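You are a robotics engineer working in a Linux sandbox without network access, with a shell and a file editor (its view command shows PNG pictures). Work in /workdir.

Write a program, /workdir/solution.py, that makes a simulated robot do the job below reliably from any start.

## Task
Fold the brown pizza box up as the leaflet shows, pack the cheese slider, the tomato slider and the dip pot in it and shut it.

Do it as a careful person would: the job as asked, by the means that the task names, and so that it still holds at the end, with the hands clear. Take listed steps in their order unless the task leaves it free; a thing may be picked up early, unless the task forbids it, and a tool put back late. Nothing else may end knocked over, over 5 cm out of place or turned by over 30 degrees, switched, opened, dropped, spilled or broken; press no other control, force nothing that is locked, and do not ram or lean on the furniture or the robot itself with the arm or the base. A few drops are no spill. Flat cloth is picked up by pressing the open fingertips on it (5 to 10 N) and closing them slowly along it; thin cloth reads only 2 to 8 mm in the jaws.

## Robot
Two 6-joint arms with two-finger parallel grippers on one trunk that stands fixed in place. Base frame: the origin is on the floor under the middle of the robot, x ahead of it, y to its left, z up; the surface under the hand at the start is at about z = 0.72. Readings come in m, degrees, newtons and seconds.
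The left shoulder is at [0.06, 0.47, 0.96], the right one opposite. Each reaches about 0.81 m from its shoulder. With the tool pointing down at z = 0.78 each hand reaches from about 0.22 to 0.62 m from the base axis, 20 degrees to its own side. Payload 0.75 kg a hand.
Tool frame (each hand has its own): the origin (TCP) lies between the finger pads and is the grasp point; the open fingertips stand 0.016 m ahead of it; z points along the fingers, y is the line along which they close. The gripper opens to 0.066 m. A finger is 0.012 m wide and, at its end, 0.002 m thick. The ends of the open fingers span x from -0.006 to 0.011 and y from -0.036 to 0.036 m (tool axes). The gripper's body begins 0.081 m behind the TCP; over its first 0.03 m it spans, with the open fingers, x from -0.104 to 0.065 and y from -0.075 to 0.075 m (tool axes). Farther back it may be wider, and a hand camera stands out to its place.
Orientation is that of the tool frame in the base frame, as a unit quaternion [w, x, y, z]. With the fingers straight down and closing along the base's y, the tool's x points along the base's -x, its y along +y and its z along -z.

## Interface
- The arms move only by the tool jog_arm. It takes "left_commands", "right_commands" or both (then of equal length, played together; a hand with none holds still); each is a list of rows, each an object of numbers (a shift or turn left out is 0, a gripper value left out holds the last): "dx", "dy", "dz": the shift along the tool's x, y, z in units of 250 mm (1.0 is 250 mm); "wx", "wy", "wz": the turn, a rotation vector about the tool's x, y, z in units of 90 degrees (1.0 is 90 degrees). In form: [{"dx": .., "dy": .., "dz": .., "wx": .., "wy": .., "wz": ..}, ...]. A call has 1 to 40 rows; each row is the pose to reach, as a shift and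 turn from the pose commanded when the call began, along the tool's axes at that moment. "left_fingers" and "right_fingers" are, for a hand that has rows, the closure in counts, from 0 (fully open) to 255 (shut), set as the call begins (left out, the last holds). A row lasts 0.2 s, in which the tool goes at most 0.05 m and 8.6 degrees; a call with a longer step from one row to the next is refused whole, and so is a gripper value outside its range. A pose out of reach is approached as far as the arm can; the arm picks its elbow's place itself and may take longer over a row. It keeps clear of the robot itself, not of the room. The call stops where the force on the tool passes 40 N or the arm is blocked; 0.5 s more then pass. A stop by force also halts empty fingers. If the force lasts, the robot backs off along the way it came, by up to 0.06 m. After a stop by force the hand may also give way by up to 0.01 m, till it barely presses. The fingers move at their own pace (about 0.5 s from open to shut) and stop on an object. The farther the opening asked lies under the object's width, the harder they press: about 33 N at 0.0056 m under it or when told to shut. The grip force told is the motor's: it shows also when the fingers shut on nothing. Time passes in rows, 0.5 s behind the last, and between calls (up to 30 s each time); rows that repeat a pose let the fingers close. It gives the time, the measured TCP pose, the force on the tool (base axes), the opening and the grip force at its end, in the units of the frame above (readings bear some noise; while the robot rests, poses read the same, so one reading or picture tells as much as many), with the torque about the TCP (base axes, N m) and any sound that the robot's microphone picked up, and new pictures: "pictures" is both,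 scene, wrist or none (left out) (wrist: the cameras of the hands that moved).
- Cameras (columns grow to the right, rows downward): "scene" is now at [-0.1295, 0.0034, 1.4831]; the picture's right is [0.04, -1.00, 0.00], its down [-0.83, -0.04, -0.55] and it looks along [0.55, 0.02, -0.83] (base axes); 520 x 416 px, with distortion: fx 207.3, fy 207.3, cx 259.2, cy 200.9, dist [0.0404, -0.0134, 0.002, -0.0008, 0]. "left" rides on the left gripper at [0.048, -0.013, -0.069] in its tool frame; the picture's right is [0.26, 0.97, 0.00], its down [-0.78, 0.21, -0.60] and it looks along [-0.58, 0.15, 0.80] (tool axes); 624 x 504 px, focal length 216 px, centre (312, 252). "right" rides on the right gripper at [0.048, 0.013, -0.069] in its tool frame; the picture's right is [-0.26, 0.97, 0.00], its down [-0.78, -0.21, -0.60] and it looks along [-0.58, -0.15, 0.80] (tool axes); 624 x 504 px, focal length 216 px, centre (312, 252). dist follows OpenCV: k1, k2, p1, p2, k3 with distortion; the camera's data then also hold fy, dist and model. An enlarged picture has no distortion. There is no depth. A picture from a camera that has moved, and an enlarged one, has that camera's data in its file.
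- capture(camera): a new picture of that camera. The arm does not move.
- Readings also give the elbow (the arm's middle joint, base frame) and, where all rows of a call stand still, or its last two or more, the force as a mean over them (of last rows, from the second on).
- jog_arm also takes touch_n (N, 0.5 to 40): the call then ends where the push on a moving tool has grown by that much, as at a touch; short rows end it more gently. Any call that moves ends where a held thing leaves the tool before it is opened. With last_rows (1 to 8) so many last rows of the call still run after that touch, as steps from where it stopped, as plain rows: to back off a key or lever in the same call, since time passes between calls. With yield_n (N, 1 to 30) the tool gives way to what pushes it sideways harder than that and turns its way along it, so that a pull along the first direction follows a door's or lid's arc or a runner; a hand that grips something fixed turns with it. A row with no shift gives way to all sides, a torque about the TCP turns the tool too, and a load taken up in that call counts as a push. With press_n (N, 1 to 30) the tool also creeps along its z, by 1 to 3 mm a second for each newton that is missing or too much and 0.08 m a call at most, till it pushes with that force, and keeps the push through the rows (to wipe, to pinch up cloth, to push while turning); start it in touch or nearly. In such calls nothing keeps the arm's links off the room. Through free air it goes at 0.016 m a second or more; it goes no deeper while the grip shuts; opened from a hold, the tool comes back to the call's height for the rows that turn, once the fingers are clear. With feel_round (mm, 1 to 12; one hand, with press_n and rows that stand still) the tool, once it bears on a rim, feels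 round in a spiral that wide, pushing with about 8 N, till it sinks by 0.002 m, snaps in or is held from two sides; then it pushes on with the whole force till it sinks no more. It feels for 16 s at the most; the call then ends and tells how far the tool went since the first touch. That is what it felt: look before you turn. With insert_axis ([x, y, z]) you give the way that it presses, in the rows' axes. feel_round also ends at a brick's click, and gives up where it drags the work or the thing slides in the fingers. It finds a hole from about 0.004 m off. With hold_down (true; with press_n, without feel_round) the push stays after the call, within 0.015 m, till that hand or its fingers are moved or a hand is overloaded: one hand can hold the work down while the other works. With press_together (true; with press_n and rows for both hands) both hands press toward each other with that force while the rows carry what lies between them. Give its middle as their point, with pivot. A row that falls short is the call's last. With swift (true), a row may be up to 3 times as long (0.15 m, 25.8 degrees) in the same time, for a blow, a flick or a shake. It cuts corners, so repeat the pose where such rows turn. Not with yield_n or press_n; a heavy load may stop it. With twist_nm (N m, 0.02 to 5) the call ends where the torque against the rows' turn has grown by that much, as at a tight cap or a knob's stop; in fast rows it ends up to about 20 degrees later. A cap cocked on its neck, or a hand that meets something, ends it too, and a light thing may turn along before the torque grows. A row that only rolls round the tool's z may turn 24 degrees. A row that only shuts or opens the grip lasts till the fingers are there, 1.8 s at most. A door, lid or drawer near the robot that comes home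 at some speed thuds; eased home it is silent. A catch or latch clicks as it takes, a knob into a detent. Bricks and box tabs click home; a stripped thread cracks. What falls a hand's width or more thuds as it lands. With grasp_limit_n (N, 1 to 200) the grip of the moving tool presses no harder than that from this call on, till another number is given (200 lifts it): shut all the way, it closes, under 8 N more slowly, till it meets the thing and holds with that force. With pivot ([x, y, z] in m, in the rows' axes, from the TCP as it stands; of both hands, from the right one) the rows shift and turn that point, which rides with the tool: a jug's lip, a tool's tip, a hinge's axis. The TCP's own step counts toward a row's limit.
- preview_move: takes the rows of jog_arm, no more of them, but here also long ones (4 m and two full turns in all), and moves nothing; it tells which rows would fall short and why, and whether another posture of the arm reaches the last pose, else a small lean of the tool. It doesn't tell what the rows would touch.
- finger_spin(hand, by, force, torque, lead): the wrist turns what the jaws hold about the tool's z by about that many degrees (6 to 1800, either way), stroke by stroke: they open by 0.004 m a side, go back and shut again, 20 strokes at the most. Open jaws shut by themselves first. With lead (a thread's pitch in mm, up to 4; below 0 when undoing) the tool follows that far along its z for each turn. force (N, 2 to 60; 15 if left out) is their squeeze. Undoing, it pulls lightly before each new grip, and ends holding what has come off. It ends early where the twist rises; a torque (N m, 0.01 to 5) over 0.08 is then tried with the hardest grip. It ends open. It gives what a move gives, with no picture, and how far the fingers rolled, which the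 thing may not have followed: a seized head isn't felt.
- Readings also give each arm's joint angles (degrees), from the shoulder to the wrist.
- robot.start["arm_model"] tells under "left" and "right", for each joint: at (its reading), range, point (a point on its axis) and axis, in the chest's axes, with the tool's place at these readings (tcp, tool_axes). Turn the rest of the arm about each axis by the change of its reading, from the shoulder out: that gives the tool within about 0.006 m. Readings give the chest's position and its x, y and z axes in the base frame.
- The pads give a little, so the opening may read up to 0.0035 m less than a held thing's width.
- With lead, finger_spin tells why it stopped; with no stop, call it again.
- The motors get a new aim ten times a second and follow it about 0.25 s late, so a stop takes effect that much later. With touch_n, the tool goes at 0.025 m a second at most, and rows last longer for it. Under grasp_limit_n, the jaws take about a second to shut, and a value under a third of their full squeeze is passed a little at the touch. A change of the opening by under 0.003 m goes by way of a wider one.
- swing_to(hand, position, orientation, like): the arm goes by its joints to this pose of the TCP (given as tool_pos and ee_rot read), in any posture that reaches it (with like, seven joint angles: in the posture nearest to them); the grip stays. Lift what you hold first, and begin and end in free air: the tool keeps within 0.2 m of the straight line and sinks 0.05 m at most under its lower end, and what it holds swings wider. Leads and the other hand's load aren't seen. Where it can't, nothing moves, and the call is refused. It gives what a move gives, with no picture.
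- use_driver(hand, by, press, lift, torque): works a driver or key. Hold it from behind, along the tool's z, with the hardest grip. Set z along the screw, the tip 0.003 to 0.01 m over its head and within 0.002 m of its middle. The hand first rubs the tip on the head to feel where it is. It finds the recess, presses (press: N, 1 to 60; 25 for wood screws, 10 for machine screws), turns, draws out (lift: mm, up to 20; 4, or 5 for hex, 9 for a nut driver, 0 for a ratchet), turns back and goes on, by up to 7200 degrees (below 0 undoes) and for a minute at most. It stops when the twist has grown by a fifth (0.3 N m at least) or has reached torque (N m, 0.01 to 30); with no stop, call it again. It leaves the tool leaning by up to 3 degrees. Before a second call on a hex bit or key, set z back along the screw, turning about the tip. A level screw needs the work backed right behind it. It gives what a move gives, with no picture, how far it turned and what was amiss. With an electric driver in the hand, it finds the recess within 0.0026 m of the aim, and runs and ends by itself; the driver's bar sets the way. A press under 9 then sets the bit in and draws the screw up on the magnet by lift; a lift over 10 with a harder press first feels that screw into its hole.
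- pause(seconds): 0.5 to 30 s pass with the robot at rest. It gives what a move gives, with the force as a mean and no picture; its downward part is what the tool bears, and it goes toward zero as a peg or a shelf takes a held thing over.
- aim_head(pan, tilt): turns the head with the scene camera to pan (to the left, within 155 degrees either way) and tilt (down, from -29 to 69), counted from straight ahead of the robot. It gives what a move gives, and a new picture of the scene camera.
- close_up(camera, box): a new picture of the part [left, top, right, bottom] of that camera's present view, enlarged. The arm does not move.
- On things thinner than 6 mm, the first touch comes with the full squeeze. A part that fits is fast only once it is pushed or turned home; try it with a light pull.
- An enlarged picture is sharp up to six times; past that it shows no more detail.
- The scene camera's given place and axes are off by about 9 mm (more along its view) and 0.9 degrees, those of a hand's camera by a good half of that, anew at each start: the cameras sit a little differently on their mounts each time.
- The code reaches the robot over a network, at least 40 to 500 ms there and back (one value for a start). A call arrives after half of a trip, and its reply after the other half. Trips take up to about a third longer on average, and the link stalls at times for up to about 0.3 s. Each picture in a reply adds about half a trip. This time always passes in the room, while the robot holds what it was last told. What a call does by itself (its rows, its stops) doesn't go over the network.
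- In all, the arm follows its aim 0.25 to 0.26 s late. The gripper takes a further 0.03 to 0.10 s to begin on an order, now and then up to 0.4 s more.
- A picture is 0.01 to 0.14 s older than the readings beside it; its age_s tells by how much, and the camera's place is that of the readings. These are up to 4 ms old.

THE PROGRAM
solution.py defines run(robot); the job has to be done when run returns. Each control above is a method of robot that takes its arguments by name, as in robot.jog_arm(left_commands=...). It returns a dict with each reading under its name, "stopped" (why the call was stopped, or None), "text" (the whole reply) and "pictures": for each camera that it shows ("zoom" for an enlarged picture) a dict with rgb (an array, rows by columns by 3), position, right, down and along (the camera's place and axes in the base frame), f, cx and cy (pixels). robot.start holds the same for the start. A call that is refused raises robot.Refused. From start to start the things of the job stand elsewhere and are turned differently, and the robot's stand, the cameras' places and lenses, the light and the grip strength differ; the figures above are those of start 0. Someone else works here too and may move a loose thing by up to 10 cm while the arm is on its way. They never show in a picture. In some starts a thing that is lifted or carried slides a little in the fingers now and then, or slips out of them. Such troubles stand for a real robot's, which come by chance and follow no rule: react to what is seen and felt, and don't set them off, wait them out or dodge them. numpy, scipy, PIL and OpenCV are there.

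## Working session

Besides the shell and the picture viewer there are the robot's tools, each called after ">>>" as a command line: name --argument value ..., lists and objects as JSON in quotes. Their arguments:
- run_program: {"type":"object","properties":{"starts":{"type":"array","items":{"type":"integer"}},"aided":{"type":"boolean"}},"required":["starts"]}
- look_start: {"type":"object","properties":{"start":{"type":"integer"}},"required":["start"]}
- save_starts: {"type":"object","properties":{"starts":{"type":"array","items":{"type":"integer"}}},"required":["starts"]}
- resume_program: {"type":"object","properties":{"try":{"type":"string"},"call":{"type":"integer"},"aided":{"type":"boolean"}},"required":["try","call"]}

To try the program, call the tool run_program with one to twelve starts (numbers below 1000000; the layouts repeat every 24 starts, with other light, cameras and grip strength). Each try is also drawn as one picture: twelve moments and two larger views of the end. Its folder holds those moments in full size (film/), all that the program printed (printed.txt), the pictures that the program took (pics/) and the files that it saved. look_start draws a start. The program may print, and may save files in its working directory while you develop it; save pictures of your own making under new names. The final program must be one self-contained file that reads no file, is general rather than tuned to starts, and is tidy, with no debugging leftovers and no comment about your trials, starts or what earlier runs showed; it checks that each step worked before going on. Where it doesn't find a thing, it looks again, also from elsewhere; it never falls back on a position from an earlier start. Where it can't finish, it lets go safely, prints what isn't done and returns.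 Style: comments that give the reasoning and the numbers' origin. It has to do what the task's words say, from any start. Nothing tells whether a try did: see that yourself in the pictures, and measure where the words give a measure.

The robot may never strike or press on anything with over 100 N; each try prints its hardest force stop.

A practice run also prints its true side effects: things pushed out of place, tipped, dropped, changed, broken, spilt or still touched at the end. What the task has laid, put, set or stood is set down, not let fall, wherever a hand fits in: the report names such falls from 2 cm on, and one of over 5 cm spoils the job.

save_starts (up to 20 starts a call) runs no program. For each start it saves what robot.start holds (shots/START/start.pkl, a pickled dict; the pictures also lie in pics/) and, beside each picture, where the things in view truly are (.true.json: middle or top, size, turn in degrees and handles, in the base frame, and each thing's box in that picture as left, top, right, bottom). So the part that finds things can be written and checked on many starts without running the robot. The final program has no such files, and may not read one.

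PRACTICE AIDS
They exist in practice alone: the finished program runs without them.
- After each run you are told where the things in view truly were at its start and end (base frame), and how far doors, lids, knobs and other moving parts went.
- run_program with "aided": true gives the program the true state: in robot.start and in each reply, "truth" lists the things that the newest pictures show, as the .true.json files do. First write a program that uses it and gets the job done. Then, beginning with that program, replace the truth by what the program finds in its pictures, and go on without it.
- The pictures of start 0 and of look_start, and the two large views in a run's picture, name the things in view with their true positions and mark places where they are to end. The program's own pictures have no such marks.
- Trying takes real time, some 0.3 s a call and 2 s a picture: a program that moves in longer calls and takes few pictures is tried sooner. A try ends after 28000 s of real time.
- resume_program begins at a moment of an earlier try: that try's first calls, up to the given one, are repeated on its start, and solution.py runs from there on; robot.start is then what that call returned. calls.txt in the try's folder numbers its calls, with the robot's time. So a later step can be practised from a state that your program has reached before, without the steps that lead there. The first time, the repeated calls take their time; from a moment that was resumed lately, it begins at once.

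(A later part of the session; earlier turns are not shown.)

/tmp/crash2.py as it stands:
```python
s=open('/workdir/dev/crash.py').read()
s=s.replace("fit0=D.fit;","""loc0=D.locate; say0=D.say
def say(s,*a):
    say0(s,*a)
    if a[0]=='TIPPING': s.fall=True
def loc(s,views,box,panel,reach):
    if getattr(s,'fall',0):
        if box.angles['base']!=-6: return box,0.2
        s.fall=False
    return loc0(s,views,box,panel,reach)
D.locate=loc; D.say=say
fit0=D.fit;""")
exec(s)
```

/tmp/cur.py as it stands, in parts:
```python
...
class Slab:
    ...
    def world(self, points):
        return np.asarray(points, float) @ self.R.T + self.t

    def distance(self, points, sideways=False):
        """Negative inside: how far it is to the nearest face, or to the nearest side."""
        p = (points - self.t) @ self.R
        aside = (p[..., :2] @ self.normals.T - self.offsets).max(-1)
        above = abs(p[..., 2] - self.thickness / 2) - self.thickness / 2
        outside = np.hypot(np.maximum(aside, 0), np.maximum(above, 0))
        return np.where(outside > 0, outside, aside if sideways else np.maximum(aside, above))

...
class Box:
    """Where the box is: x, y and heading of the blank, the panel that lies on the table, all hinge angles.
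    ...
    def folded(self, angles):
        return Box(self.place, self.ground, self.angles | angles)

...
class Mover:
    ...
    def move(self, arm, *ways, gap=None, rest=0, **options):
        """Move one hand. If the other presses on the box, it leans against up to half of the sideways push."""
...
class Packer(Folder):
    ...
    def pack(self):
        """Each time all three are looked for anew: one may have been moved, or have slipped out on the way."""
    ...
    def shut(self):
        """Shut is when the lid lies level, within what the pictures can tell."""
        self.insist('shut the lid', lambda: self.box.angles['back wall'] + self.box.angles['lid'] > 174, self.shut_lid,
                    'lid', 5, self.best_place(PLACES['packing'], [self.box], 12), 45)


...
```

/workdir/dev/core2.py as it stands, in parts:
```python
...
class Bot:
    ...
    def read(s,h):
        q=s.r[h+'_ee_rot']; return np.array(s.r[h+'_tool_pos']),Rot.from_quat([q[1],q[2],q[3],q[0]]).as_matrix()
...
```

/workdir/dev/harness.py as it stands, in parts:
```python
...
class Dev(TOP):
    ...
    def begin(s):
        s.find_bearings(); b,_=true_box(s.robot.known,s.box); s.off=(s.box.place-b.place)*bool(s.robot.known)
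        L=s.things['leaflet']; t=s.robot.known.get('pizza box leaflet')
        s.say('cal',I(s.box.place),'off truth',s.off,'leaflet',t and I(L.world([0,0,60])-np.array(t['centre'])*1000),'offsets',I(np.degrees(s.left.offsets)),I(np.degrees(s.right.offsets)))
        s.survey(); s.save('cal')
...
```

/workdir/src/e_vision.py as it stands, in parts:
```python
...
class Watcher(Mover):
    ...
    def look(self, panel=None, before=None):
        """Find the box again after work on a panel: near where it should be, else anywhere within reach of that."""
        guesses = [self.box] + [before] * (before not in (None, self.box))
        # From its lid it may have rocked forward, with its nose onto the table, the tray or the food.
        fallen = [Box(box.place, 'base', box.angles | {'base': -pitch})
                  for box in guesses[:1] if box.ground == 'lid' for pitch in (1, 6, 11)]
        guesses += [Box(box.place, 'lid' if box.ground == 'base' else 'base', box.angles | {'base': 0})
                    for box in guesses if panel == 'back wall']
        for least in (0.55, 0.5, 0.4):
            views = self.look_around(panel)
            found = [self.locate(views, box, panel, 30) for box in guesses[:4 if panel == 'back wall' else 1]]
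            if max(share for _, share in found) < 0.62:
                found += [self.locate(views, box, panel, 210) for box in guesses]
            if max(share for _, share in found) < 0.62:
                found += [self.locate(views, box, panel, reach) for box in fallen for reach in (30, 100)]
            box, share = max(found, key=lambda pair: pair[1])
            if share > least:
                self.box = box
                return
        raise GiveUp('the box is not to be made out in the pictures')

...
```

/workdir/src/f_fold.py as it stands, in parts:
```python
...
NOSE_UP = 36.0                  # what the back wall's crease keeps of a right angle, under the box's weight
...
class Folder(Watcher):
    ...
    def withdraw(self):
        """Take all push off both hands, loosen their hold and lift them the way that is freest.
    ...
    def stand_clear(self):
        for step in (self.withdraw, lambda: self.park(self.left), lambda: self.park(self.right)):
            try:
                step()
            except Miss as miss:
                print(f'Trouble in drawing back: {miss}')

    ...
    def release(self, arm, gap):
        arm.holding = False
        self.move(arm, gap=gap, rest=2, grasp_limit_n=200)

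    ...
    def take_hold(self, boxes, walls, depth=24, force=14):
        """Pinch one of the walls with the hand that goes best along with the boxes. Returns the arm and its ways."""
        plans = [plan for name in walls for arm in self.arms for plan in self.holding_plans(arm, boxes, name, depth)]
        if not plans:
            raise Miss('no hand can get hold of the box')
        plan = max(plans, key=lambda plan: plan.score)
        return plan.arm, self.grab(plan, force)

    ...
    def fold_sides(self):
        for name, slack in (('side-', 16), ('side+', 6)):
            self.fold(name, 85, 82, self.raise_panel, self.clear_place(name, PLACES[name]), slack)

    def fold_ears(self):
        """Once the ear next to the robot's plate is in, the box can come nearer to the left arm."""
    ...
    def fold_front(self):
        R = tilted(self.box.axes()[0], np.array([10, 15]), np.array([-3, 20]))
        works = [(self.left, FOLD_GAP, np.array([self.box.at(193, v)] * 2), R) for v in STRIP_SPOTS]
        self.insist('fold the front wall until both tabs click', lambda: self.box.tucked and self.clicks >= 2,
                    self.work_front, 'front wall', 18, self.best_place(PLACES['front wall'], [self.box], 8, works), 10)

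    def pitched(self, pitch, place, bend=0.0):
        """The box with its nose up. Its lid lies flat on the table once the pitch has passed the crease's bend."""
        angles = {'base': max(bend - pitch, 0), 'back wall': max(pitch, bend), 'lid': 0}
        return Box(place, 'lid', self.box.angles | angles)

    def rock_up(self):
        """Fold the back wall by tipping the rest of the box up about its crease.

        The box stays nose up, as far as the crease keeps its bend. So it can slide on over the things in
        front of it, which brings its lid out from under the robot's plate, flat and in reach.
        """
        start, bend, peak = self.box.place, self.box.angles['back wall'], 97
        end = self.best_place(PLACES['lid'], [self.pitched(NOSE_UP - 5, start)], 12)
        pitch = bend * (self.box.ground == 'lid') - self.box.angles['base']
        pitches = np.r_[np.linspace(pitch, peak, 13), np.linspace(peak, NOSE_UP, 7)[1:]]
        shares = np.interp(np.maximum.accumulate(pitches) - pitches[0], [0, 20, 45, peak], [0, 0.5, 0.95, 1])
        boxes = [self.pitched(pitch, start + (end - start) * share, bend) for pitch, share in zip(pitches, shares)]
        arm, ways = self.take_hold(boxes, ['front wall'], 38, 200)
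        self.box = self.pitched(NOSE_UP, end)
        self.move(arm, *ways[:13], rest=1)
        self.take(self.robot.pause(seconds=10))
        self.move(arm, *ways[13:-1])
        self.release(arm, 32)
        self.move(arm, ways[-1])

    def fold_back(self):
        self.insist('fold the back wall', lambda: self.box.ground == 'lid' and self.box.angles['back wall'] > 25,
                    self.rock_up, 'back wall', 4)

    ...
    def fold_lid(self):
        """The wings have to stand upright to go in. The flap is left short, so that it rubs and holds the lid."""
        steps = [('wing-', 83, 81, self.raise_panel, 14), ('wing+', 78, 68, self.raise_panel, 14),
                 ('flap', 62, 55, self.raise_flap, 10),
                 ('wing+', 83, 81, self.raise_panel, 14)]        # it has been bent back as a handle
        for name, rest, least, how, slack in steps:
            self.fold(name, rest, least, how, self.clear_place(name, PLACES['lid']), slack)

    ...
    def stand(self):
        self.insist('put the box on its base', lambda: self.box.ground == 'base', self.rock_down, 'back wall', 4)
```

```bash
cd /workdir/src; python3 - <<'E'
def sub(f,a,b):
    s=open(f).read(); assert s.count(a)==1,(f,a,s.count(a)); open(f,'w').write(s.replace(a,b))
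sub('f_fold.py',"""        front of it, which brings its lid out from under the robot's plate, flat and in reach.
        \"\"\"
        start, bend, peak = self.box.place, self.box.angles['back wall'], 97
""","""        front of it, which brings its lid out from under the robot's plate, flat and in reach.
        If the crease is bent already, a shallow hold and a short swing put the box back on its lid.
        \"\"\"
        start, bend = self.box.place, self.box.angles['back wall']
        peak, depth = (97, 38) if bend < 26 else (60, 22)
""")
sub('f_fold.py',"""        arm, ways = self.take_hold(boxes, ['front wall'], 38, 200)
        self.box = self.pitched(NOSE_UP, end)
""","""        arm, ways = self.take_hold(boxes, ['front wall'], depth, 200)
        self.box = self.pitched(NOSE_UP, boxes[-1].place)
""")
sub('e_vision.py',"for pitch in (1, 6, 11)]","for pitch in (1, 7, 13, 19, 25)]")
E
cd /workdir; cat > dev/t7.py <<'E'
CAP=4000
def test(d):
    d.begin(); d.fold_sides(); d.fold_ears(); d.fold_front(); d.fold_back()
    target=('wing-','wing+','flap')[int(abs(d.robot.start['left_wrist_force'][0]*10)+abs(d.robot.start['right_wrist_force'][1]*10)+abs(d.box.place[0]*7))%3]
    d.say('MODE',target); orig=d.raise_panel; done=[]
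    def raise_panel(name,rest):
        orig(name,rest)
        if name==target and not done:
            done.append(1); d.withdraw(); keep=d.box
            for p in range(5,30):
                s=Box(keep.place,'base',keep.angles|{'base':-p}).slabs['base']
                pts=s.world(np.array([(u,v,0) for u in np.linspace(-90,93,20) for v in np.linspace(-97,97,20)]))
                if min(t.distance(pts).min() for t in d.things.values())>0: break
            d.say('TIPPING',p+3)
            boxes=[keep.folded({'base':f*(keep.angles['back wall']-p-3)}) for f in (0,.5,1)]
            arm,ways=d.take_hold(boxes,['front wall'],24,200)
            d.move(arm,*ways[:-1],rest=1); d.release(arm,32); d.move(arm,ways[-1])
    d.raise_panel=raise_panel
    d.fold_lid(); d.stand(); d.pack(); d.shut(); d.stand_clear(); d.say('DONE')
E
python3 dev/mk.py dev/t7.py; sed -i 's/!=-6/!=-7/' /tmp/crash2.py
time (N=900 OMP_NUM_THREADS=1 python3 /tmp/crash2.py 7 | grep -v " tip \[" | grep -v STATE | tail -38 | cut -c1-110)
```

```text
303 STEP fold the back wall
303 hold 26 right
319    L [] [518.  -4.  46.] l FW=90 WT=75 BW=36 S+=85 FE+=87 BE+=87 S-=85 FE-=87 BE-=87
319 MODE wing+
319 STEP fold the wing-
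319 team apart 37: r 29 at [-248 -124] z [-29 20] | l 25 at [-228 63] z [-24 -47]
342    L [] [518.  -4.  46.] l FW=90 WT=75 BW=36 S+=85 FE+=87 BE+=87 S-=85 FE-=87 BE-=87 W-=95
342 STEP fold the wing+
342 team apart 28: l 14 at [-216 125] z [-30 -31] | r 28 at [-236 -28] z [1 19]
360 TIPPING 31
360 hold 27 right
373    L [] [518.  -4.  46.] b B=-7 FW=90 WT=75 BW=36 S+=85 FE+=87 BE+=87 W+=90 S-=85 FE-=87 BE-=87 W-=95
373 miss The box has rocked forward off its lid.
373 STEP fold the back wall
373 hold 20 left
388    L [] [518.  -4.  46.] l FW=90 WT=75 BW=36 S+=85 FE+=87 BE+=87 W+=90 S-=85 FE-=87 BE-=87 W-=95
388 STEP fold the flap
388 team apart 30: l 2 at [-247 109] z [-10 -27] | r 31 at [-344 -5] z [0 -4]
392 hold 2 left
410    L [] [518.  -4.  46.] l FW=90 WT=75 BW=36 F=20 S+=85 FE+=87 BE+=87 W+=90 S-=85 FE-=87 BE-=87 W-=95
410 team apart 36: r 21 at [-355 0] z [20 40] | l 17 at [-165 45] z [8 -38]
428    L [] [518.  -4.  46.] l FW=90 WT=75 BW=36 F=62 S+=85 FE+=87 BE+=87 W+=90 S-=85 FE-=87 BE-=87 W-=95
428 STEP fold the wing+
428 STEP put the box on its base
428 hold 28 right
442    L [] [358.9 -99.7  68.9] b FW=90 WT=75 BW=36 F=62 S+=85 FE+=87 BE+=87 W+=90 S-=85 FE-=87 BE-=87 W-=95
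442 carry cheese slider left 26 21 lean 10 slot [38 25 30]
459    L [] [358.9 -99.7  68.9] b FW=90 WT=75 BW=36 F=62 S+=85 FE+=87 BE+=87 W+=90 S-=85 FE-=87 BE-=87 W-=95
459 carry tomato slider left 23 20 lean 32 slot [-42 -0 30]
476    L [] [358.9 -99.7  68.9] b FW=90 WT=75 BW=36 F=62 S+=85 FE+=87 BE+=87 W+=90 S-=85 FE-=87 BE-=87 W-=95
476 carry dip pot right 20 22 lean 18 slot [18 -50 30]
493    L [] [358.9 -99.7  68.9] b FW=90 WT=75 BW=36 F=62 S+=85 FE+=87 BE+=87 W+=90 S-=85 FE-=87 BE-=87 W-=95
493 STEP shut the lid
493 team apart 31: r 25 at [-240 -30] z [-17 0] | l 15 at [90 86] z [-1 -49]
519    L [] [358.9 -99.7  68.9] b FW=90 WT=75 BW=90 L=90 F=90 S+=85 FE+=87 BE+=87 W+=90 S-=85 FE-=87 BE-=87 W-
521 DONE
521 END t=1141 cpu 50

real	0m50.475s
user	0m49.657s
sys	0m0.724s
```

>>> run_program --starts '[242,243,245,247,252,253,255,256,240,241,236,238]' --aided true

```text
start 242: the program ran to its end; ended at 1162 s after 488 calls; force stops 0; side effects: none; picture: runs/061_start242/film.png
truly, at the start (base frame, m): brown pizza box middle [0.398, -0.127, 0.721], turned 135.0 degrees; cheese slider middle [0.595, 0.161, 0.745], turned 39.0 degrees; brown pizza box inside top [0.397, -0.128, 0.723], turned 135.0 degrees; tomato slider middle [0.54, 0.23, 0.745], turned 79.0 degrees; dip pot middle [0.651, 0.093, 0.738], turned 39.0 degrees; brown pizza box right front ear middle [0.393, 0.044, 0.721], turned to -0.0 degrees (shut 90.0, open 0.0); brown pizza box right side middle [0.31, -0.04, 0.721], turned to 0.0 degrees (shut 90.0, open 0.0); brown pizza box back wall middle [0.314, -0.212, 0.721], turned to -0.0 degrees (shut 90.0, open 0.0); brown pizza box right back ear middle [0.227, -0.123, 0.721], turned to 0.0 degrees (shut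 90.0, open 0.0); order tray middle [0.595, 0.161, 0.724], turned 39.0 degrees; brown pizza box inner wall middle [0.525, 0.001, 0.721], turned to -0.0 degrees (shut 90.0, open 0.0); brown pizza box wall top middle [0.504, -0.021, 0.721], turned to -0.0 degrees (shut 90.0, open 0.0); brown pizza box front wall middle [0.482, -0.043, 0.721], turned to -0.0 degrees (shut 90.0, open 0.0); brown pizza box left side middle [0.486, -0.215, 0.721], turned to 0.0 degrees (shut 90.0, open 0.0); brown pizza box left back ear middle [0.403, -0.298, 0.721], turned to 0.0 degrees (shut 90.0, open 0.0); brown pizza box lid middle [0.234, -0.293, 0.721], turned to 0.0 degrees (shut 90.0, open 0.0)
truly, at the end (base frame, m): brown pizza box middle [0.511, -0.01, 0.721], turned 135.0 degrees; cheese slider middle [0.595, 0.161, 0.745], turned 39.0 degrees; brown pizza box inside top [0.51, -0.011, 0.723], turned 135.0 degrees; tomato slider middle [0.54, 0.23, 0.745], turned 79.0 degrees; dip pot middle [0.651, 0.093, 0.738], turned 39.0 degrees; brown pizza box left lid wing middle [0.421, -0.23, 0.794], turned to 93.9 degrees (shut 90.0, open 0.0); brown pizza box lid flap middle [0.295, -0.229, 0.825], turned to 64.3 degrees (shut 90.0, open 0.0); brown pizza box lid middle [0.354, -0.169, 0.773], turned to -2.8 degrees (shut 90.0, open 0.0); brown pizza box right lid wing middle [0.287, -0.098, 0.793], turned to 73.5 degrees (shut 90.0, open 0.0); brown pizza box right side middle [0.442, 0.058, 0.749], turned to 89.5 degrees (shut 90.0, open 0.0); brown pizza box left back ear middle [0.497, -0.12, 0.749], turned to 90.1 degrees (shut 90.0, open 0.0); brown pizza box wall top middle [0.573, 0.053, 0.777], turned to 80.1 degrees (shut 90.0, open 0.0); brown pizza box back wall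 middle [0.429, -0.094, 0.732], turned to 22.8 degrees (shut 90.0, open 0.0); brown pizza box right back ear middle [0.401, -0.026, 0.749], turned to 90.1 degrees (shut 90.0, open 0.0); brown pizza box right front ear middle [0.525, 0.1, 0.749], turned to 89.6 degrees (shut 90.0, open 0.0); brown pizza box inner wall middle [0.57, 0.05, 0.751], turned to 99.0 degrees (shut 90.0, open 0.0)
truly, parts that move: brown pizza box right front ear turns from 90 (shut) to 0 (open) degrees: -0 at the start, -28.2 to 155 on the way, 89.6 at the end; brown pizza box right side turns from 90 (shut) to 0 (open) degrees: 0 at the start, 0 to 147 on the way, 89.5 at the end; brown pizza box back wall turns from 90 (shut) to 0 (open) degrees: -0 at the start, -0.7 to 90.5 on the way, 22.8 at the end; brown pizza box right back ear turns from 90 (shut) to 0 (open) degrees: 0 at the start, -28.2 to 156.2 on the way, 90.1 at the end; brown pizza box inner wall turns from 90 (shut) to 0 (open) degrees: -0 at the start, -0 to 109.8 on the way, 99 at the end; brown pizza box wall top turns from 90 (shut) to 0 (open) degrees: -0 at the start, -0.6 to 96.8 on the way, 80.1 at the end; brown pizza box front wall turns from 90 (shut) to 0 (open) degrees: -0 at the start, -1.7 to 91.5 on the way, 89.6 at the end; brown pizza box left side turns from 90 (shut) to 0 (open) degrees: 0 at the start, -0.1 to 146 on the way, 89.4 at the end

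start 243: the program ran to its end; ended at 1443 s after 554 calls; force stops 0; side effects: none; picture: runs/061_start243/film.png
truly, at the start (base frame, m): brown pizza box middle [0.334, -0.15, 0.721], turned 110.0 degrees; cheese slider middle [0.598, 0.176, 0.745], turned 77.0 degrees; brown pizza box inside top [0.332, -0.151, 0.723], turned 110.0 degrees; tomato slider middle [0.513, 0.196, 0.745], turned 117.0 degrees; dip pot middle [0.684, 0.155, 0.738], turned 77.0 degrees; brown pizza box right front ear middle [0.403, 0.006, 0.721], turned to -0.0 degrees (shut 90.0, open 0.0); brown pizza box back wall middle [0.222, -0.191, 0.721], turned to -0.0 degrees (shut 90.0, open 0.0); order tray middle [0.598, 0.176, 0.724], turned 77.0 degrees; brown pizza box right side middle [0.292, -0.034, 0.721], turned to 0.0 degrees (shut 90.0, open 0.0); brown pizza box left side middle [0.376, -0.267, 0.721], turned to 0.0 degrees (shut 90.0, open 0.0); brown pizza box front wall middle [0.446, -0.11, 0.721], turned to -0.0 degrees (shut 90.0, open 0.0); brown pizza box right back ear middle [0.181, -0.073, 0.721], turned to 0.0 degrees (shut 90.0, open 0.0); brown pizza box left back ear middle [0.265, -0.307, 0.721], turned to 0.0 degrees (shut 90.0, open 0.0); brown pizza box wall top middle [0.475, -0.1, 0.721], turned to -0.0 degrees (shut 90.0, open 0.0); brown pizza box left front ear middle [0.486, -0.228, 0.721], turned to -0.0 degrees (shut 90.0, open 0.0); brown pizza box inner wall middle [0.504, -0.09, 0.721], turned to -0.0 degrees (shut 90.0, open 0.0)
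truly, at the end (base frame, m): brown pizza box middle [0.355, -0.101, 0.721], turned 157.0 degrees; pizza box leaflet middle [0.508, -0.47, 0.853], turned -134.0 degrees; brown pizza box back wall middle [0.319, -0.186, 0.749], turned to 87.8 degrees (shut 90.0, open 0.0); brown pizza box right back ear middle [0.258, -0.156, 0.749], turned to 89.6 degrees (shut 90.0, open 0.0); brown pizza box lid middle [0.352, -0.107, 0.774], turned to 93.6 degrees (shut 90.0, open 0.0); brown pizza box left lid wing middle [0.437, -0.14, 0.753], turned to 93.8 degrees (shut 90.0, open 0.0); brown pizza box left side middle [0.444, -0.138, 0.749], turned to 89.6 degrees (shut 90.0, open 0.0); brown pizza box right lid wing middle [0.272, -0.07, 0.753], turned to 99.4 degrees (shut 90.0, open 0.0); brown pizza box right side middle [0.265, -0.064, 0.749], turned to 89.6 degrees (shut 90.0, open 0.0)
truly, parts that move: brown pizza box right front ear turns from 90 (shut) to 0 (open) degrees: -0 at the start, -32 to 155.8 on the way, 89.6 at the end; brown pizza box back wall turns from 90 (shut) to 0 (open) degrees: -0 at the start, -0.9 to 90.5 on the way, 87.8 at the end; brown pizza box right side turns from 90 (shut) to 0 (open) degrees: 0 at the start, -0.1 to 147.8 on the way, 89.6 at the end; brown pizza box left side turns from 90 (shut) to 0 (open) degrees: 0 at the start, 0 to 147.4 on the way, 89.6 at the end; brown pizza box front wall turns from 90 (shut) to 0 (open) degrees: -0 at the start, -1.8 to 90.6 on the way, 89.5 at the end; brown pizza box right back ear turns from 90 (shut) to 0 (open) degrees: 0 at the start, -31.9 to 156.4 on the way, 89.6 at the end; brown pizza box left back ear turns from 90 (shut) to 0 (open) degrees: 0 at the start, -29.8 to 156 on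 the way, 90 at the end; brown pizza box wall top turns from 90 (shut) to 0 (open) degrees: -0 at the start, -0.3 to 97.2 on the way, 82.4 at the end

start 245: the program ran to its end; ended at 1773 s after 704 calls; force stops 0; side effects: none; picture: runs/061_start245/film.png
truly, at the start (base frame, m): brown pizza box middle [0.385, -0.107, 0.721], turned 133.0 degrees; cheese slider middle [0.586, 0.17, 0.745], turned 40.0 degrees; brown pizza box inside top [0.383, -0.108, 0.723], turned 133.0 degrees; tomato slider middle [0.53, 0.238, 0.745], turned 80.0 degrees; dip pot middle [0.642, 0.103, 0.738], turned 40.0 degrees; brown pizza box left side middle [0.47, -0.197, 0.721], turned to 0.0 degrees (shut 90.0, open 0.0); brown pizza box back wall middle [0.298, -0.189, 0.721], turned to -0.0 degrees (shut 90.0, open 0.0); brown pizza box front wall middle [0.472, -0.025, 0.721], turned to -0.0 degrees (shut 90.0, open 0.0); brown pizza box left back ear middle [0.384, -0.278, 0.721], turned to 0.0 degrees (shut 90.0, open 0.0); brown pizza box right side middle [0.3, -0.017, 0.721], turned to 0.0 degrees (shut 90.0, open 0.0); brown pizza box right front ear middle [0.385, 0.064, 0.721], turned to -0.0 degrees (shut 90.0, open 0.0); brown pizza box left front ear middle [0.555, -0.117, 0.721], turned to -0.0 degrees (shut 90.0, open 0.0); brown pizza box wall top middle [0.494, -0.004, 0.721], turned to -0.0 degrees (shut 90.0, open 0.0); brown pizza box right back ear middle [0.214, -0.097, 0.721], turned to 0.0 degrees (shut 90.0, open 0.0); brown pizza box inner wall middle [0.516, 0.017, 0.721], turned to -0.0 degrees (shut 90.0, open 0.0); brown pizza box lid middle [0.215, -0.267, 0.721], turned to 0.0 degrees (shut 90.0, open 0.0)
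truly, at the end (base frame, m): brown pizza box middle [0.359, -0.113, 0.721], turned 159.0 degrees; pizza box leaflet middle [0.511, -0.454, 0.853], turned -143.0 degrees; brown pizza box back wall middle [0.325, -0.199, 0.749], turned to 88.8 degrees (shut 90.0, open 0.0); brown pizza box right back ear middle [0.264, -0.171, 0.749], turned to 89.5 degrees (shut 90.0, open 0.0); brown pizza box lid middle [0.356, -0.119, 0.773], turned to 93.4 degrees (shut 90.0, open 0.0); brown pizza box left lid wing middle [0.442, -0.149, 0.752], turned to 93.5 degrees (shut 90.0, open 0.0); brown pizza box left side middle [0.449, -0.148, 0.749], turned to 89.6 degrees (shut 90.0, open 0.0); brown pizza box right lid wing middle [0.274, -0.084, 0.752], turned to 95.6 degrees (shut 90.0, open 0.0); brown pizza box right side middle [0.268, -0.078, 0.749], turned to 89.6 degrees (shut 90.0, open 0.0); brown pizza box wall top middle [0.391, -0.031, 0.777], turned to 81.3 degrees (shut 90.0, open 0.0)
truly, parts that move: brown pizza box left side turns from 90 (shut) to 0 (open) degrees: 0 at the start, -0.1 to 150.1 on the way, 89.6 at the end; brown pizza box back wall turns from 90 (shut) to 0 (open) degrees: -0 at the start, -0.5 to 90.5 on the way, 88.8 at the end; brown pizza box front wall turns from 90 (shut) to 0 (open) degrees: -0 at the start, -1.5 to 91.6 on the way, 89.6 at the end; brown pizza box left back ear turns from 90 (shut) to 0 (open) degrees: 0 at the start, -41.7 to 156.2 on the way, 89.5 at the end; brown pizza box right side turns from 90 (shut) to 0 (open) degrees: 0 at the start, -0.1 to 147.1 on the way, 89.6 at the end; brown pizza box right front ear turns from 90 (shut) to 0 (open) degrees: -0 at the start, -28.6 to 155.4 on the way, 89.6 at the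 end; brown pizza box left front ear turns from 90 (shut) to 0 (open) degrees: -0 at the start, -41.8 to 156.7 on the way, 89.6 at the end; brown pizza box wall top turns from 90 (shut) to 0 (open) degrees: -0 at the start, -0.2 to 96.8 on the way, 81.3 at the end

start 247: the program ran to its end; ended at 1687 s after 867 calls; force stops 10, the hardest at 41 N; side effects: none; picture: runs/061_start247/film.png
truly, at the start (base frame, m): brown pizza box middle [0.337, -0.239, 0.721], turned 141.0 degrees; cheese slider middle [0.486, 0.049, 0.745], turned 31.0 degrees; brown pizza box inside top [0.336, -0.24, 0.723], turned 141.0 degrees; tomato slider middle [0.441, 0.125, 0.745], turned 71.0 degrees; dip pot middle [0.531, -0.026, 0.738], turned 31.0 degrees; pizza box leaflet middle [0.43, -0.511, 0.853], turned -133.0 degrees; order tray middle [0.486, 0.049, 0.724], turned 31.0 degrees; brown pizza box left side middle [0.433, -0.318, 0.721], turned to 0.0 degrees (shut 90.0, open 0.0); brown pizza box right front ear middle [0.316, -0.07, 0.721], turned to -0.0 degrees (shut 90.0, open 0.0); brown pizza box left back ear middle [0.359, -0.409, 0.721], turned to 0.0 degrees (shut 90.0, open 0.0); brown pizza box left front ear middle [0.508, -0.227, 0.721], turned to -0.0 degrees (shut 90.0, open 0.0); brown pizza box inner wall middle [0.452, -0.1, 0.721], turned to -0.0 degrees (shut 90.0, open 0.0); brown pizza box back wall middle [0.262, -0.331, 0.721], turned to -0.0 degrees (shut 90.0, open 0.0); brown pizza box wall top middle [0.433, -0.123, 0.721], turned to -0.0 degrees (shut 90.0, open 0.0); brown pizza box front wall middle [0.413, -0.147, 0.721], turned to -0.0 degrees (shut 90.0, open 0.0); yellow t-shirt middle [0.675, -0.29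, 0.764], its own corners (two of the hem, then the upper outer ends) [[0.614, -0.362, 0.723], [0.669, -0.269, 0.722], [0.708, -0.438, 0.732], [0.584, -0.296, 0.721]], the middle of its top edge [0.775, -0.235, 0.724], 12% lying open
truly, at the end (base frame, m): brown pizza box middle [0.318, -0.208, 0.721], turned 142.0 degrees; cheese slider middle [0.49, 0.051, 0.745], turned 33.0 degrees; brown pizza box inside top [0.317, -0.209, 0.723], turned 142.0 degrees; tomato slider middle [0.442, 0.125, 0.745], turned 73.0 degrees; dip pot middle [0.538, -0.022, 0.738], turned 33.0 degrees; brown pizza box inner wall middle [0.37, -0.141, 0.8], turned to 1.7 degrees (shut 90.0, open 0.0); brown pizza box right front ear middle [0.31, -0.097, 0.755], turned to 101.0 degrees (shut 90.0, open 0.0); brown pizza box wall top middle [0.382, -0.125, 0.777], turned to 56.0 degrees (shut 90.0, open 0.0); brown pizza box right side middle [0.237, -0.146, 0.749], turned to 77.7 degrees (shut 90.0, open 0.0); brown pizza box front wall middle [0.379, -0.129, 0.748], turned to 73.8 degrees (shut 90.0, open 0.0); brown pizza box left side middle [0.4, -0.272, 0.748], turned to 73.8 degrees (shut 90.0, open 0.0); brown pizza box left back ear middle [0.323, -0.325, 0.756], turned to 87.4 degrees (shut 90.0, open 0.0); brown pizza box left front ear middle [0.429, -0.189, 0.756], turned to 100.4 degrees (shut 90.0, open 0.0); brown pizza box right back ear middle [0.207, -0.232, 0.755], turned to 93.2 degrees (shut 90.0, open 0.0); brown pizza box back wall middle [0.245, -0.302, 0.722], turned to 0.1 degrees (shut 90.0, open 0.0); pizza box leaflet middle [0.431, -0.512, 0.853], turned -133.0 degrees
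truly, parts that move: brown pizza box left side turns from 90 (shut) to 0 (open) degrees: 0 at the start, 0 to 143.9 on the way, 73.8 at the end; brown pizza box right front ear turns from 90 (shut) to 0 (open) degrees: -0 at the start, -29.8 to 170.9 on the way, 101 at the end; brown pizza box left back ear turns from 90 (shut) to 0 (open) degrees: 0 at the start, -17.6 to 156 on the way, 87.4 at the end; brown pizza box left front ear turns from 90 (shut) to 0 (open) degrees: -0 at the start, -17.3 to 170.7 on the way, 100.4 at the end; brown pizza box inner wall turns from 90 (shut) to 0 (open) degrees: -0 at the start, -3 to 10.8 on the way, 1.7 at the end; brown pizza box back wall turns from 90 (shut) to 0 (open) degrees: -0 at the start, -0.6 to 0.3 on the way, 0.1 at the end; brown pizza box wall top turns from 90 (shut) to 0 (open) degrees: -0 at the start, -0.4 to 101.1 on the way, 56 at the end; brown pizza box front wall turns from 90 (shut) to 0 (open) degrees: -0 at the start, -0.1 to 129.8 on the way, 73.8 at the end

start 252: the program ran to its end; ended at 1430 s after 603 calls; force stops 0; side effects: none; picture: runs/061_start252/film.png
truly, at the start (base frame, m): brown pizza box middle [0.381, -0.203, 0.721], turned 123.0 degrees; cheese slider middle [0.552, 0.136, 0.745], turned 160.0 degrees; brown pizza box inside top [0.379, -0.204, 0.723], turned 123.0 degrees; tomato slider middle [0.522, 0.053, 0.745], turned -160.0 degrees; dip pot middle [0.583, 0.218, 0.738], turned 160.0 degrees; brown pizza box right side middle [0.314, -0.099, 0.721], turned to 0.0 degrees (shut 90.0, open 0.0); brown pizza box front wall middle [0.481, -0.139, 0.721], turned to -0.0 degrees (shut 90.0, open 0.0); brown pizza box back wall middle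 [0.28, -0.267, 0.721], turned to -0.0 degrees (shut 90.0, open 0.0); brown pizza box wall top middle [0.507, -0.122, 0.721], turned to -0.0 degrees (shut 90.0, open 0.0); brown pizza box right front ear middle [0.413, -0.035, 0.721], turned to -0.0 degrees (shut 90.0, open 0.0); brown pizza box left side middle [0.448, -0.308, 0.721], turned to 0.0 degrees (shut 90.0, open 0.0); brown pizza box right back ear middle [0.215, -0.162, 0.721], turned to 0.0 degrees (shut 90.0, open 0.0); brown pizza box inner wall middle [0.533, -0.106, 0.721], turned to -0.0 degrees (shut 90.0, open 0.0); brown pizza box left front ear middle [0.547, -0.245, 0.721], turned to -0.0 degrees (shut 90.0, open 0.0); brown pizza box left back ear middle [0.348, -0.371, 0.721], turned to 0.0 degrees (shut 90.0, open 0.0); order tray middle [0.552, 0.136, 0.724], turned 160.0 degrees
truly, at the end (base frame, m): brown pizza box middle [0.355, -0.129, 0.721], turned 156.0 degrees; cheese slider middle [0.355, -0.081, 0.744], turned 130.0 degrees; brown pizza box inside top [0.355, -0.13, 0.723], turned 156.0 degrees; tomato slider middle [0.408, -0.149, 0.744], turned 170.0 degrees; dip pot middle [0.325, -0.155, 0.737], turned 117.0 degrees; brown pizza box lid flap middle [0.314, -0.222, 0.952], turned to 28.1 degrees (shut 90.0, open 0.0); brown pizza box lid middle [0.306, -0.241, 0.847], turned to 50.2 degrees (shut 90.0, open 0.0); brown pizza box left lid wing middle [0.398, -0.258, 0.848], turned to 92.7 degrees (shut 90.0, open 0.0); brown pizza box right lid wing middle [0.232, -0.185, 0.848], turned to 94.1 degrees (shut 90.0, open 0.0); brown pizza box back wall middle [0.311, -0.231, 0.741], turned to 45.0 degrees (shut 90.0, open 0.0); brown pizza box left back ear middle [0.382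, -0.237, 0.749], turned to 88.5 degrees (shut 90.0, open 0.0); pizza box leaflet middle [0.482, -0.514, 0.853], turned -132.0 degrees; brown pizza box right back ear middle [0.259, -0.183, 0.749], turned to 89.7 degrees (shut 90.0, open 0.0); brown pizza box left side middle [0.444, -0.168, 0.749], turned to 89.1 degrees (shut 90.0, open 0.0); brown pizza box right side middle [0.267, -0.09, 0.749], turned to 90.1 degrees (shut 90.0, open 0.0); brown pizza box wall top middle [0.391, -0.048, 0.777], turned to 86.6 degrees (shut 90.0, open 0.0)
truly, parts that move: brown pizza box right side turns from 90 (shut) to 0 (open) degrees: 0 at the start, -0.1 to 147.8 on the way, 90.1 at the end; brown pizza box front wall turns from 90 (shut) to 0 (open) degrees: -0 at the start, -1.3 to 91.6 on the way, 89.5 at the end; brown pizza box back wall turns from 90 (shut) to 0 (open) degrees: -0 at the start, -0.5 to 89.8 on the way, 45 at the end; brown pizza box wall top turns from 90 (shut) to 0 (open) degrees: -0 at the start, -0.3 to 97.4 on the way, 86.6 at the end; brown pizza box right front ear turns from 90 (shut) to 0 (open) degrees: -0 at the start, -31.8 to 155.1 on the way, 89.6 at the end; brown pizza box left side turns from 90 (shut) to 0 (open) degrees: 0 at the start, 0 to 142.5 on the way, 89.1 at the end; brown pizza box right back ear turns from 90 (shut) to 0 (open) degrees: 0 at the start, -31.7 to 155.7 on the way, 89.7 at the end; brown pizza box inner wall turns from 90 (shut) to 0 (open) degrees: -0 at the start, -0 to 103.7 on the way, 92.6 at the end

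start 253: the program ran to its end; ended at 1575 s after 601 calls; force stops 0; side effects: none; picture: runs/061_start253/film.png
truly, at the start (base frame, m): brown pizza box middle [0.405, -0.178, 0.721], turned 127.0 degrees; cheese slider middle [0.607, 0.176, 0.745], turned -29.0 degrees; brown pizza box inside top [0.404, -0.179, 0.723], turned 127.0 degrees; tomato slider middle [0.65, 0.253, 0.745], turned 11.0 degrees; dip pot middle [0.564, 0.099, 0.738], turned -29.0 degrees; brown pizza box right side middle [0.331, -0.079, 0.721], turned to 0.0 degrees (shut 90.0, open 0.0); brown pizza box right back ear middle [0.237, -0.149, 0.721], turned to 0.0 degrees (shut 90.0, open 0.0); brown pizza box right front ear middle [0.425, -0.009, 0.721], turned to -0.0 degrees (shut 90.0, open 0.0); brown pizza box back wall middle [0.309, -0.25, 0.721], turned to -0.0 degrees (shut 90.0, open 0.0); order tray middle [0.607, 0.176, 0.724], turned -29.0 degrees; brown pizza box front wall middle [0.501, -0.107, 0.721], turned to -0.0 degrees (shut 90.0, open 0.0); brown pizza box wall top middle [0.525, -0.089, 0.721], turned to -0.0 degrees (shut 90.0, open 0.0); brown pizza box left side middle [0.479, -0.278, 0.721], turned to 0.0 degrees (shut 90.0, open 0.0); brown pizza box right lid wing middle [0.147, -0.229, 0.721], turned to 0.0 degrees (shut 90.0, open 0.0); brown pizza box inner wall middle [0.55, -0.07, 0.721], turned to -0.0 degrees (shut 90.0, open 0.0); brown pizza box lid middle [0.218, -0.318, 0.721], turned to 0.0 degrees (shut 90.0, open 0.0)
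truly, at the end (base frame, m): brown pizza box middle [0.366, -0.1, 0.721], turned 158.0 degrees; brown pizza box inside top [0.365, -0.102, 0.723], turned 158.0 degrees; pizza box leaflet middle [0.51, -0.444, 0.853], turned -141.0 degrees; brown pizza box back wall middle [0.331, -0.186, 0.749], turned to 87.7 degrees (shut 90.0, open 0.0); brown pizza box right back ear middle [0.27, -0.157, 0.749], turned to 89.5 degrees (shut 90.0, open 0.0); brown pizza box lid middle [0.363, -0.107, 0.776], turned to 92.4 degrees (shut 90.0, open 0.0); brown pizza box left lid wing middle [0.448, -0.137, 0.755], turned to 95.1 degrees (shut 90.0, open 0.0); brown pizza box left side middle [0.455, -0.137, 0.749], turned to 89.3 degrees (shut 90.0, open 0.0); brown pizza box right lid wing middle [0.281, -0.069, 0.755], turned to 94.0 degrees (shut 90.0, open 0.0); brown pizza box right side middle [0.276, -0.064, 0.749], turned to 89.5 degrees (shut 90.0, open 0.0)
truly, parts that move: brown pizza box right side turns from 90 (shut) to 0 (open) degrees: 0 at the start, -0.1 to 148.5 on the way, 89.5 at the end; brown pizza box right back ear turns from 90 (shut) to 0 (open) degrees: 0 at the start, -35 to 155.8 on the way, 89.5 at the end; brown pizza box right front ear turns from 90 (shut) to 0 (open) degrees: -0 at the start, -35.1 to 154.6 on the way, 89.6 at the end; brown pizza box back wall turns from 90 (shut) to 0 (open) degrees: -0 at the start, -0.4 to 90.5 on the way, 87.7 at the end; brown pizza box front wall turns from 90 (shut) to 0 (open) degrees: -0 at the start, -1.3 to 90.5 on the way, 89.5 at the end; brown pizza box wall top turns from 90 (shut) to 0 (open) degrees: -0 at the start, -0.2 to 96.8 on the way, 81.5 at the end; brown pizza box left side turns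 from 90 (shut) to 0 (open) degrees: 0 at the start, 0 to 146 on the way, 89.3 at the end; brown pizza box right lid wing turns from 90 (shut) to 0 (open) degrees: 0 at the start, 0 to 158 on the way, 94 at the end

start 255: the program ran to its end; ended at 1669 s after 713 calls; force stops 0; side effects: none; picture: runs/061_start255/film.png
truly, at the start (base frame, m): brown pizza box middle [0.373, -0.154, 0.721], turned 130.0 degrees; cheese slider middle [0.592, 0.201, 0.745], turned -19.0 degrees; brown pizza box inside top [0.372, -0.156, 0.723], turned 130.0 degrees; tomato slider middle [0.622, 0.284, 0.745], turned 21.0 degrees; dip pot middle [0.563, 0.118, 0.738], turned -19.0 degrees; brown pizza box left side middle [0.453, -0.249, 0.721], turned to 0.0 degrees (shut 90.0, open 0.0); brown pizza box back wall middle [0.282, -0.232, 0.721], turned to -0.0 degrees (shut 90.0, open 0.0); brown pizza box front wall middle [0.464, -0.077, 0.721], turned to -0.0 degrees (shut 90.0, open 0.0); brown pizza box right side middle [0.293, -0.06, 0.721], turned to 0.0 degrees (shut 90.0, open 0.0); brown pizza box wall top middle [0.487, -0.057, 0.721], turned to -0.0 degrees (shut 90.0, open 0.0); brown pizza box left back ear middle [0.364, -0.325, 0.721], turned to 0.0 degrees (shut 90.0, open 0.0); brown pizza box left front ear middle [0.543, -0.173, 0.721], turned to -0.0 degrees (shut 90.0, open 0.0); brown pizza box right front ear middle [0.382, 0.016, 0.721], turned to -0.0 degrees (shut 90.0, open 0.0); brown pizza box inner wall middle [0.511, -0.038, 0.721], turned to -0.0 degrees (shut 90.0, open 0.0); order tray middle [0.592, 0.201, 0.724], turned -19.0 degrees; brown pizza box lid middle [0.195, -0.306, 0.721], turned to 0.0 degrees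 (shut 90.0, open 0.0)
truly, at the end (base frame, m): brown pizza box middle [0.356, -0.102, 0.721], turned 156.0 degrees; brown pizza box inside top [0.355, -0.103, 0.723], turned 156.0 degrees; brown pizza box back wall middle [0.319, -0.187, 0.749], turned to 88.0 degrees (shut 90.0, open 0.0); pizza box leaflet middle [0.527, -0.464, 0.853], turned -132.0 degrees; brown pizza box right back ear middle [0.259, -0.155, 0.749], turned to 91.7 degrees (shut 90.0, open 0.0); brown pizza box lid middle [0.353, -0.108, 0.775], turned to 93.1 degrees (shut 90.0, open 0.0); brown pizza box left lid wing middle [0.437, -0.141, 0.753], turned to 94.7 degrees (shut 90.0, open 0.0); brown pizza box left side middle [0.444, -0.141, 0.749], turned to 89.6 degrees (shut 90.0, open 0.0); brown pizza box right lid wing middle [0.271, -0.069, 0.753], turned to 93.7 degrees (shut 90.0, open 0.0); brown pizza box right side middle [0.267, -0.063, 0.749], turned to 89.6 degrees (shut 90.0, open 0.0)
truly, parts that move: brown pizza box left side turns from 90 (shut) to 0 (open) degrees: 0 at the start, 0 to 146.8 on the way, 89.6 at the end; brown pizza box back wall turns from 90 (shut) to 0 (open) degrees: -0 at the start, -0.8 to 90.5 on the way, 88 at the end; brown pizza box front wall turns from 90 (shut) to 0 (open) degrees: -0 at the start, -1.2 to 91.3 on the way, 89.5 at the end; brown pizza box right side turns from 90 (shut) to 0 (open) degrees: 0 at the start, -0.1 to 149.8 on the way, 89.6 at the end; brown pizza box wall top turns from 90 (shut) to 0 (open) degrees: -0 at the start, -1.1 to 97.6 on the way, 82.5 at the end; brown pizza box left back ear turns from 90 (shut) to 0 (open) degrees: 0 at the start, -27.9 to 156.6 on the way, 91.7 at the end; brown pizza box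 left front ear turns from 90 (shut) to 0 (open) degrees: -0 at the start, -27.9 to 153.8 on the way, 89.6 at the end; brown pizza box right front ear turns from 90 (shut) to 0 (open) degrees: -0 at the start, -40.3 to 155.8 on the way, 89.6 at the end

start 256: the program ran to its end; ended at 1234 s after 615 calls; force stops 0; side effects: none; picture: runs/061_start256/film.png
truly, at the start (base frame, m): brown pizza box middle [0.426, -0.197, 0.721], turned 129.0 degrees; cheese slider middle [0.625, 0.178, 0.745], turned -27.0 degrees; brown pizza box inside top [0.425, -0.198, 0.723], turned 129.0 degrees; tomato slider middle [0.665, 0.257, 0.745], turned 13.0 degrees; dip pot middle [0.585, 0.1, 0.738], turned -27.0 degrees; brown pizza box back wall middle [0.333, -0.272, 0.721], turned to -0.0 degrees (shut 90.0, open 0.0); brown pizza box right side middle [0.348, -0.101, 0.721], turned to 0.0 degrees (shut 90.0, open 0.0); brown pizza box right front ear middle [0.44, -0.027, 0.721], turned to -0.0 degrees (shut 90.0, open 0.0); brown pizza box right back ear middle [0.257, -0.175, 0.721], turned to 0.0 degrees (shut 90.0, open 0.0); brown pizza box front wall middle [0.519, -0.122, 0.721], turned to -0.0 degrees (shut 90.0, open 0.0); brown pizza box left side middle [0.504, -0.294, 0.721], turned to 0.0 degrees (shut 90.0, open 0.0); order tray middle [0.625, 0.178, 0.724], turned -27.0 degrees; brown pizza box left back ear middle [0.413, -0.368, 0.721], turned to 0.0 degrees (shut 90.0, open 0.0); brown pizza box wall top middle [0.543, -0.103, 0.721], turned to -0.0 degrees (shut 90.0, open 0.0); brown pizza box lid middle [0.245, -0.344, 0.721], turned to 0.0 degrees (shut 90.0, open 0.0); brown pizza box right lid wing middle [0.171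, -0.258, 0.721], turned to 0.0 degrees (shut 90.0, open 0.0)
truly, at the end (base frame, m): brown pizza box middle [0.346, -0.134, 0.724], turned 137.0 degrees; cheese slider middle [0.625, 0.178, 0.745], turned -27.0 degrees; brown pizza box inside top [0.345, -0.135, 0.725], turned 137.0 degrees; tomato slider middle [0.665, 0.257, 0.745], turned 13.0 degrees; dip pot middle [0.585, 0.1, 0.738], turned -27.0 degrees; brown pizza box wall top middle [0.405, -0.07, 0.781], turned to 77.9 degrees (shut 90.0, open 0.0); brown pizza box right front ear middle [0.331, 0.03, 0.748], turned to -40.5 degrees (shut 90.0, open 0.0); brown pizza box front wall middle [0.408, -0.067, 0.753], turned to 89.6 degrees (shut 90.0, open 0.0); brown pizza box inner wall middle [0.403, -0.072, 0.755], turned to 101.2 degrees (shut 90.0, open 0.0); brown pizza box right side middle [0.27, -0.064, 0.751], turned to 75.1 degrees (shut 90.0, open 0.0); brown pizza box left side middle [0.417, -0.2, 0.751], turned to 88.7 degrees (shut 90.0, open 0.0); brown pizza box left back ear middle [0.334, -0.246, 0.75], turned to 86.2 degrees (shut 90.0, open 0.0); brown pizza box right back ear middle [0.229, -0.149, 0.756], turned to 87.0 degrees (shut 90.0, open 0.0); brown pizza box back wall middle [0.265, -0.221, 0.722], turned to 0.9 degrees (shut 90.0, open 0.0); order tray middle [0.625, 0.178, 0.724], turned -27.0 degrees; pizza box leaflet middle [0.515, -0.478, 0.853], turned -136.0 degrees
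truly, parts that move: brown pizza box back wall turns from 90 (shut) to 0 (open) degrees: -0 at the start, -0.3 to 1.4 on the way, 0.9 at the end; brown pizza box right side turns from 90 (shut) to 0 (open) degrees: 0 at the start, -0.1 to 156 on the way, 75.1 at the end; brown pizza box right front ear turns from 90 (shut) to 0 (open) degrees: -0 at the start, -62.4 to 0.1 on the way, -40.5 at the end; brown pizza box right back ear turns from 90 (shut) to 0 (open) degrees: 0 at the start, -62.3 to 156.6 on the way, 87 at the end; brown pizza box front wall turns from 90 (shut) to 0 (open) degrees: -0 at the start, -0.4 to 90.3 on the way, 89.6 at the end; brown pizza box left side turns from 90 (shut) to 0 (open) degrees: 0 at the start, 0 to 144.6 on the way, 88.7 at the end; brown pizza box left back ear turns from 90 (shut) to 0 (open) degrees: 0 at the start, -23.1 to 155.1 on the way, 86.2 at the end; brown pizza box wall top turns from 90 (shut) to 0 (open) degrees: -0 at the start, -0.2 to 85.6 on the way, 77.9 at the end

start 240: the program ran to its end; ended at 1485 s after 644 calls; force stops 2, the hardest at 40 N; side effects: none; picture: runs/061_start240/film.png
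truly, at the start (base frame, m): brown pizza box middle [0.306, -0.246, 0.721], turned 142.0 degrees; cheese slider middle [0.562, -0.011, 0.745], turned 36.0 degrees; brown pizza box inside top [0.305, -0.247, 0.723], turned 142.0 degrees; tomato slider middle [0.51, 0.059, 0.745], turned 76.0 degrees; dip pot middle [0.615, -0.082, 0.738], turned 36.0 degrees; pizza box leaflet middle [0.441, -0.536, 0.853], turned -138.0 degrees; brown pizza box right front ear middle [0.282, -0.076, 0.721], turned to -0.0 degrees (shut 90.0, open 0.0); brown pizza box inner wall middle [0.418, -0.104, 0.721], turned to -0.0 degrees (shut 90.0, open 0.0); brown pizza box wall top middle [0.399, -0.128, 0.721], turned to -0.0 degrees (shut 90.0, open 0.0); brown pizza box left side middle [0.404, -0.322, 0.721], turned to 0.0 degrees (shut 90.0, open 0.0); brown pizza box front wall middle [0.38, -0.152, 0.721], turned to -0.0 degrees (shut 90.0, open 0.0); brown pizza box left back ear middle [0.331, -0.415, 0.721], turned to 0.0 degrees (shut 90.0, open 0.0); order tray middle [0.562, -0.011, 0.724], turned 36.0 degrees; brown pizza box left front ear middle [0.476, -0.23, 0.721], turned to -0.0 degrees (shut 90.0, open 0.0); brown pizza box right side middle [0.209, -0.169, 0.721], turned to 0.0 degrees (shut 90.0, open 0.0); brown pizza box left lid wing middle [0.249, -0.502, 0.721], turned to 0.0 degrees (shut 90.0, open 0.0)
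truly, at the end (base frame, m): brown pizza box middle [0.365, -0.102, 0.721], turned 157.0 degrees; brown pizza box inside top [0.364, -0.103, 0.723], turned 157.0 degrees; pizza box leaflet middle [0.441, -0.536, 0.853], turned -138.0 degrees; brown pizza box back wall middle [0.329, -0.186, 0.749], turned to 89.3 degrees (shut 90.0, open 0.0); brown pizza box right back ear middle [0.268, -0.156, 0.749], turned to 89.6 degrees (shut 90.0, open 0.0); brown pizza box lid middle [0.363, -0.107, 0.775], turned to 91.7 degrees (shut 90.0, open 0.0); brown pizza box left lid wing middle [0.448, -0.14, 0.753], turned to 91.2 degrees (shut 90.0, open 0.0); brown pizza box left side middle [0.454, -0.14, 0.749], turned to 89.4 degrees (shut 90.0, open 0.0); brown pizza box right lid wing middle [0.281, -0.068, 0.753], turned to 94.6 degrees (shut 90.0, open 0.0); brown pizza box right side middle [0.276, -0.063, 0.749], turned to 89.4 degrees (shut 90.0, open 0.0)
truly, parts that move: brown pizza box right front ear turns from 90 (shut) to 0 (open) degrees: -0 at the start, -37.3 to 156.2 on the way, 89.6 at the end; brown pizza box inner wall turns from 90 (shut) to 0 (open) degrees: -0 at the start, -0.1 to 104.7 on the way, 98.1 at the end; brown pizza box wall top turns from 90 (shut) to 0 (open) degrees: -0 at the start, -0.3 to 94.6 on the way, 81.1 at the end; brown pizza box left side turns from 90 (shut) to 0 (open) degrees: 0 at the start, 0 to 144 on the way, 89.4 at the end; brown pizza box front wall turns from 90 (shut) to 0 (open) degrees: -0 at the start, -2.9 to 90.6 on the way, 89.6 at the end; brown pizza box left back ear turns from 90 (shut) to 0 (open) degrees: 0 at the start, -17.7 to 156.4 on the way, 89.7 at the end; brown pizza box left front ear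 turns from 90 (shut) to 0 (open) degrees: -0 at the start, -17.4 to 155.9 on the way, 89.6 at the end; brown pizza box right side turns from 90 (shut) to 0 (open) degrees: 0 at the start, 0 to 149 on the way, 89.4 at the end

start 241: the program ran to its end; ended at 1442 s after 669 calls; force stops 1, the hardest at 40 N; side effects: none; picture: runs/061_start241/film.png
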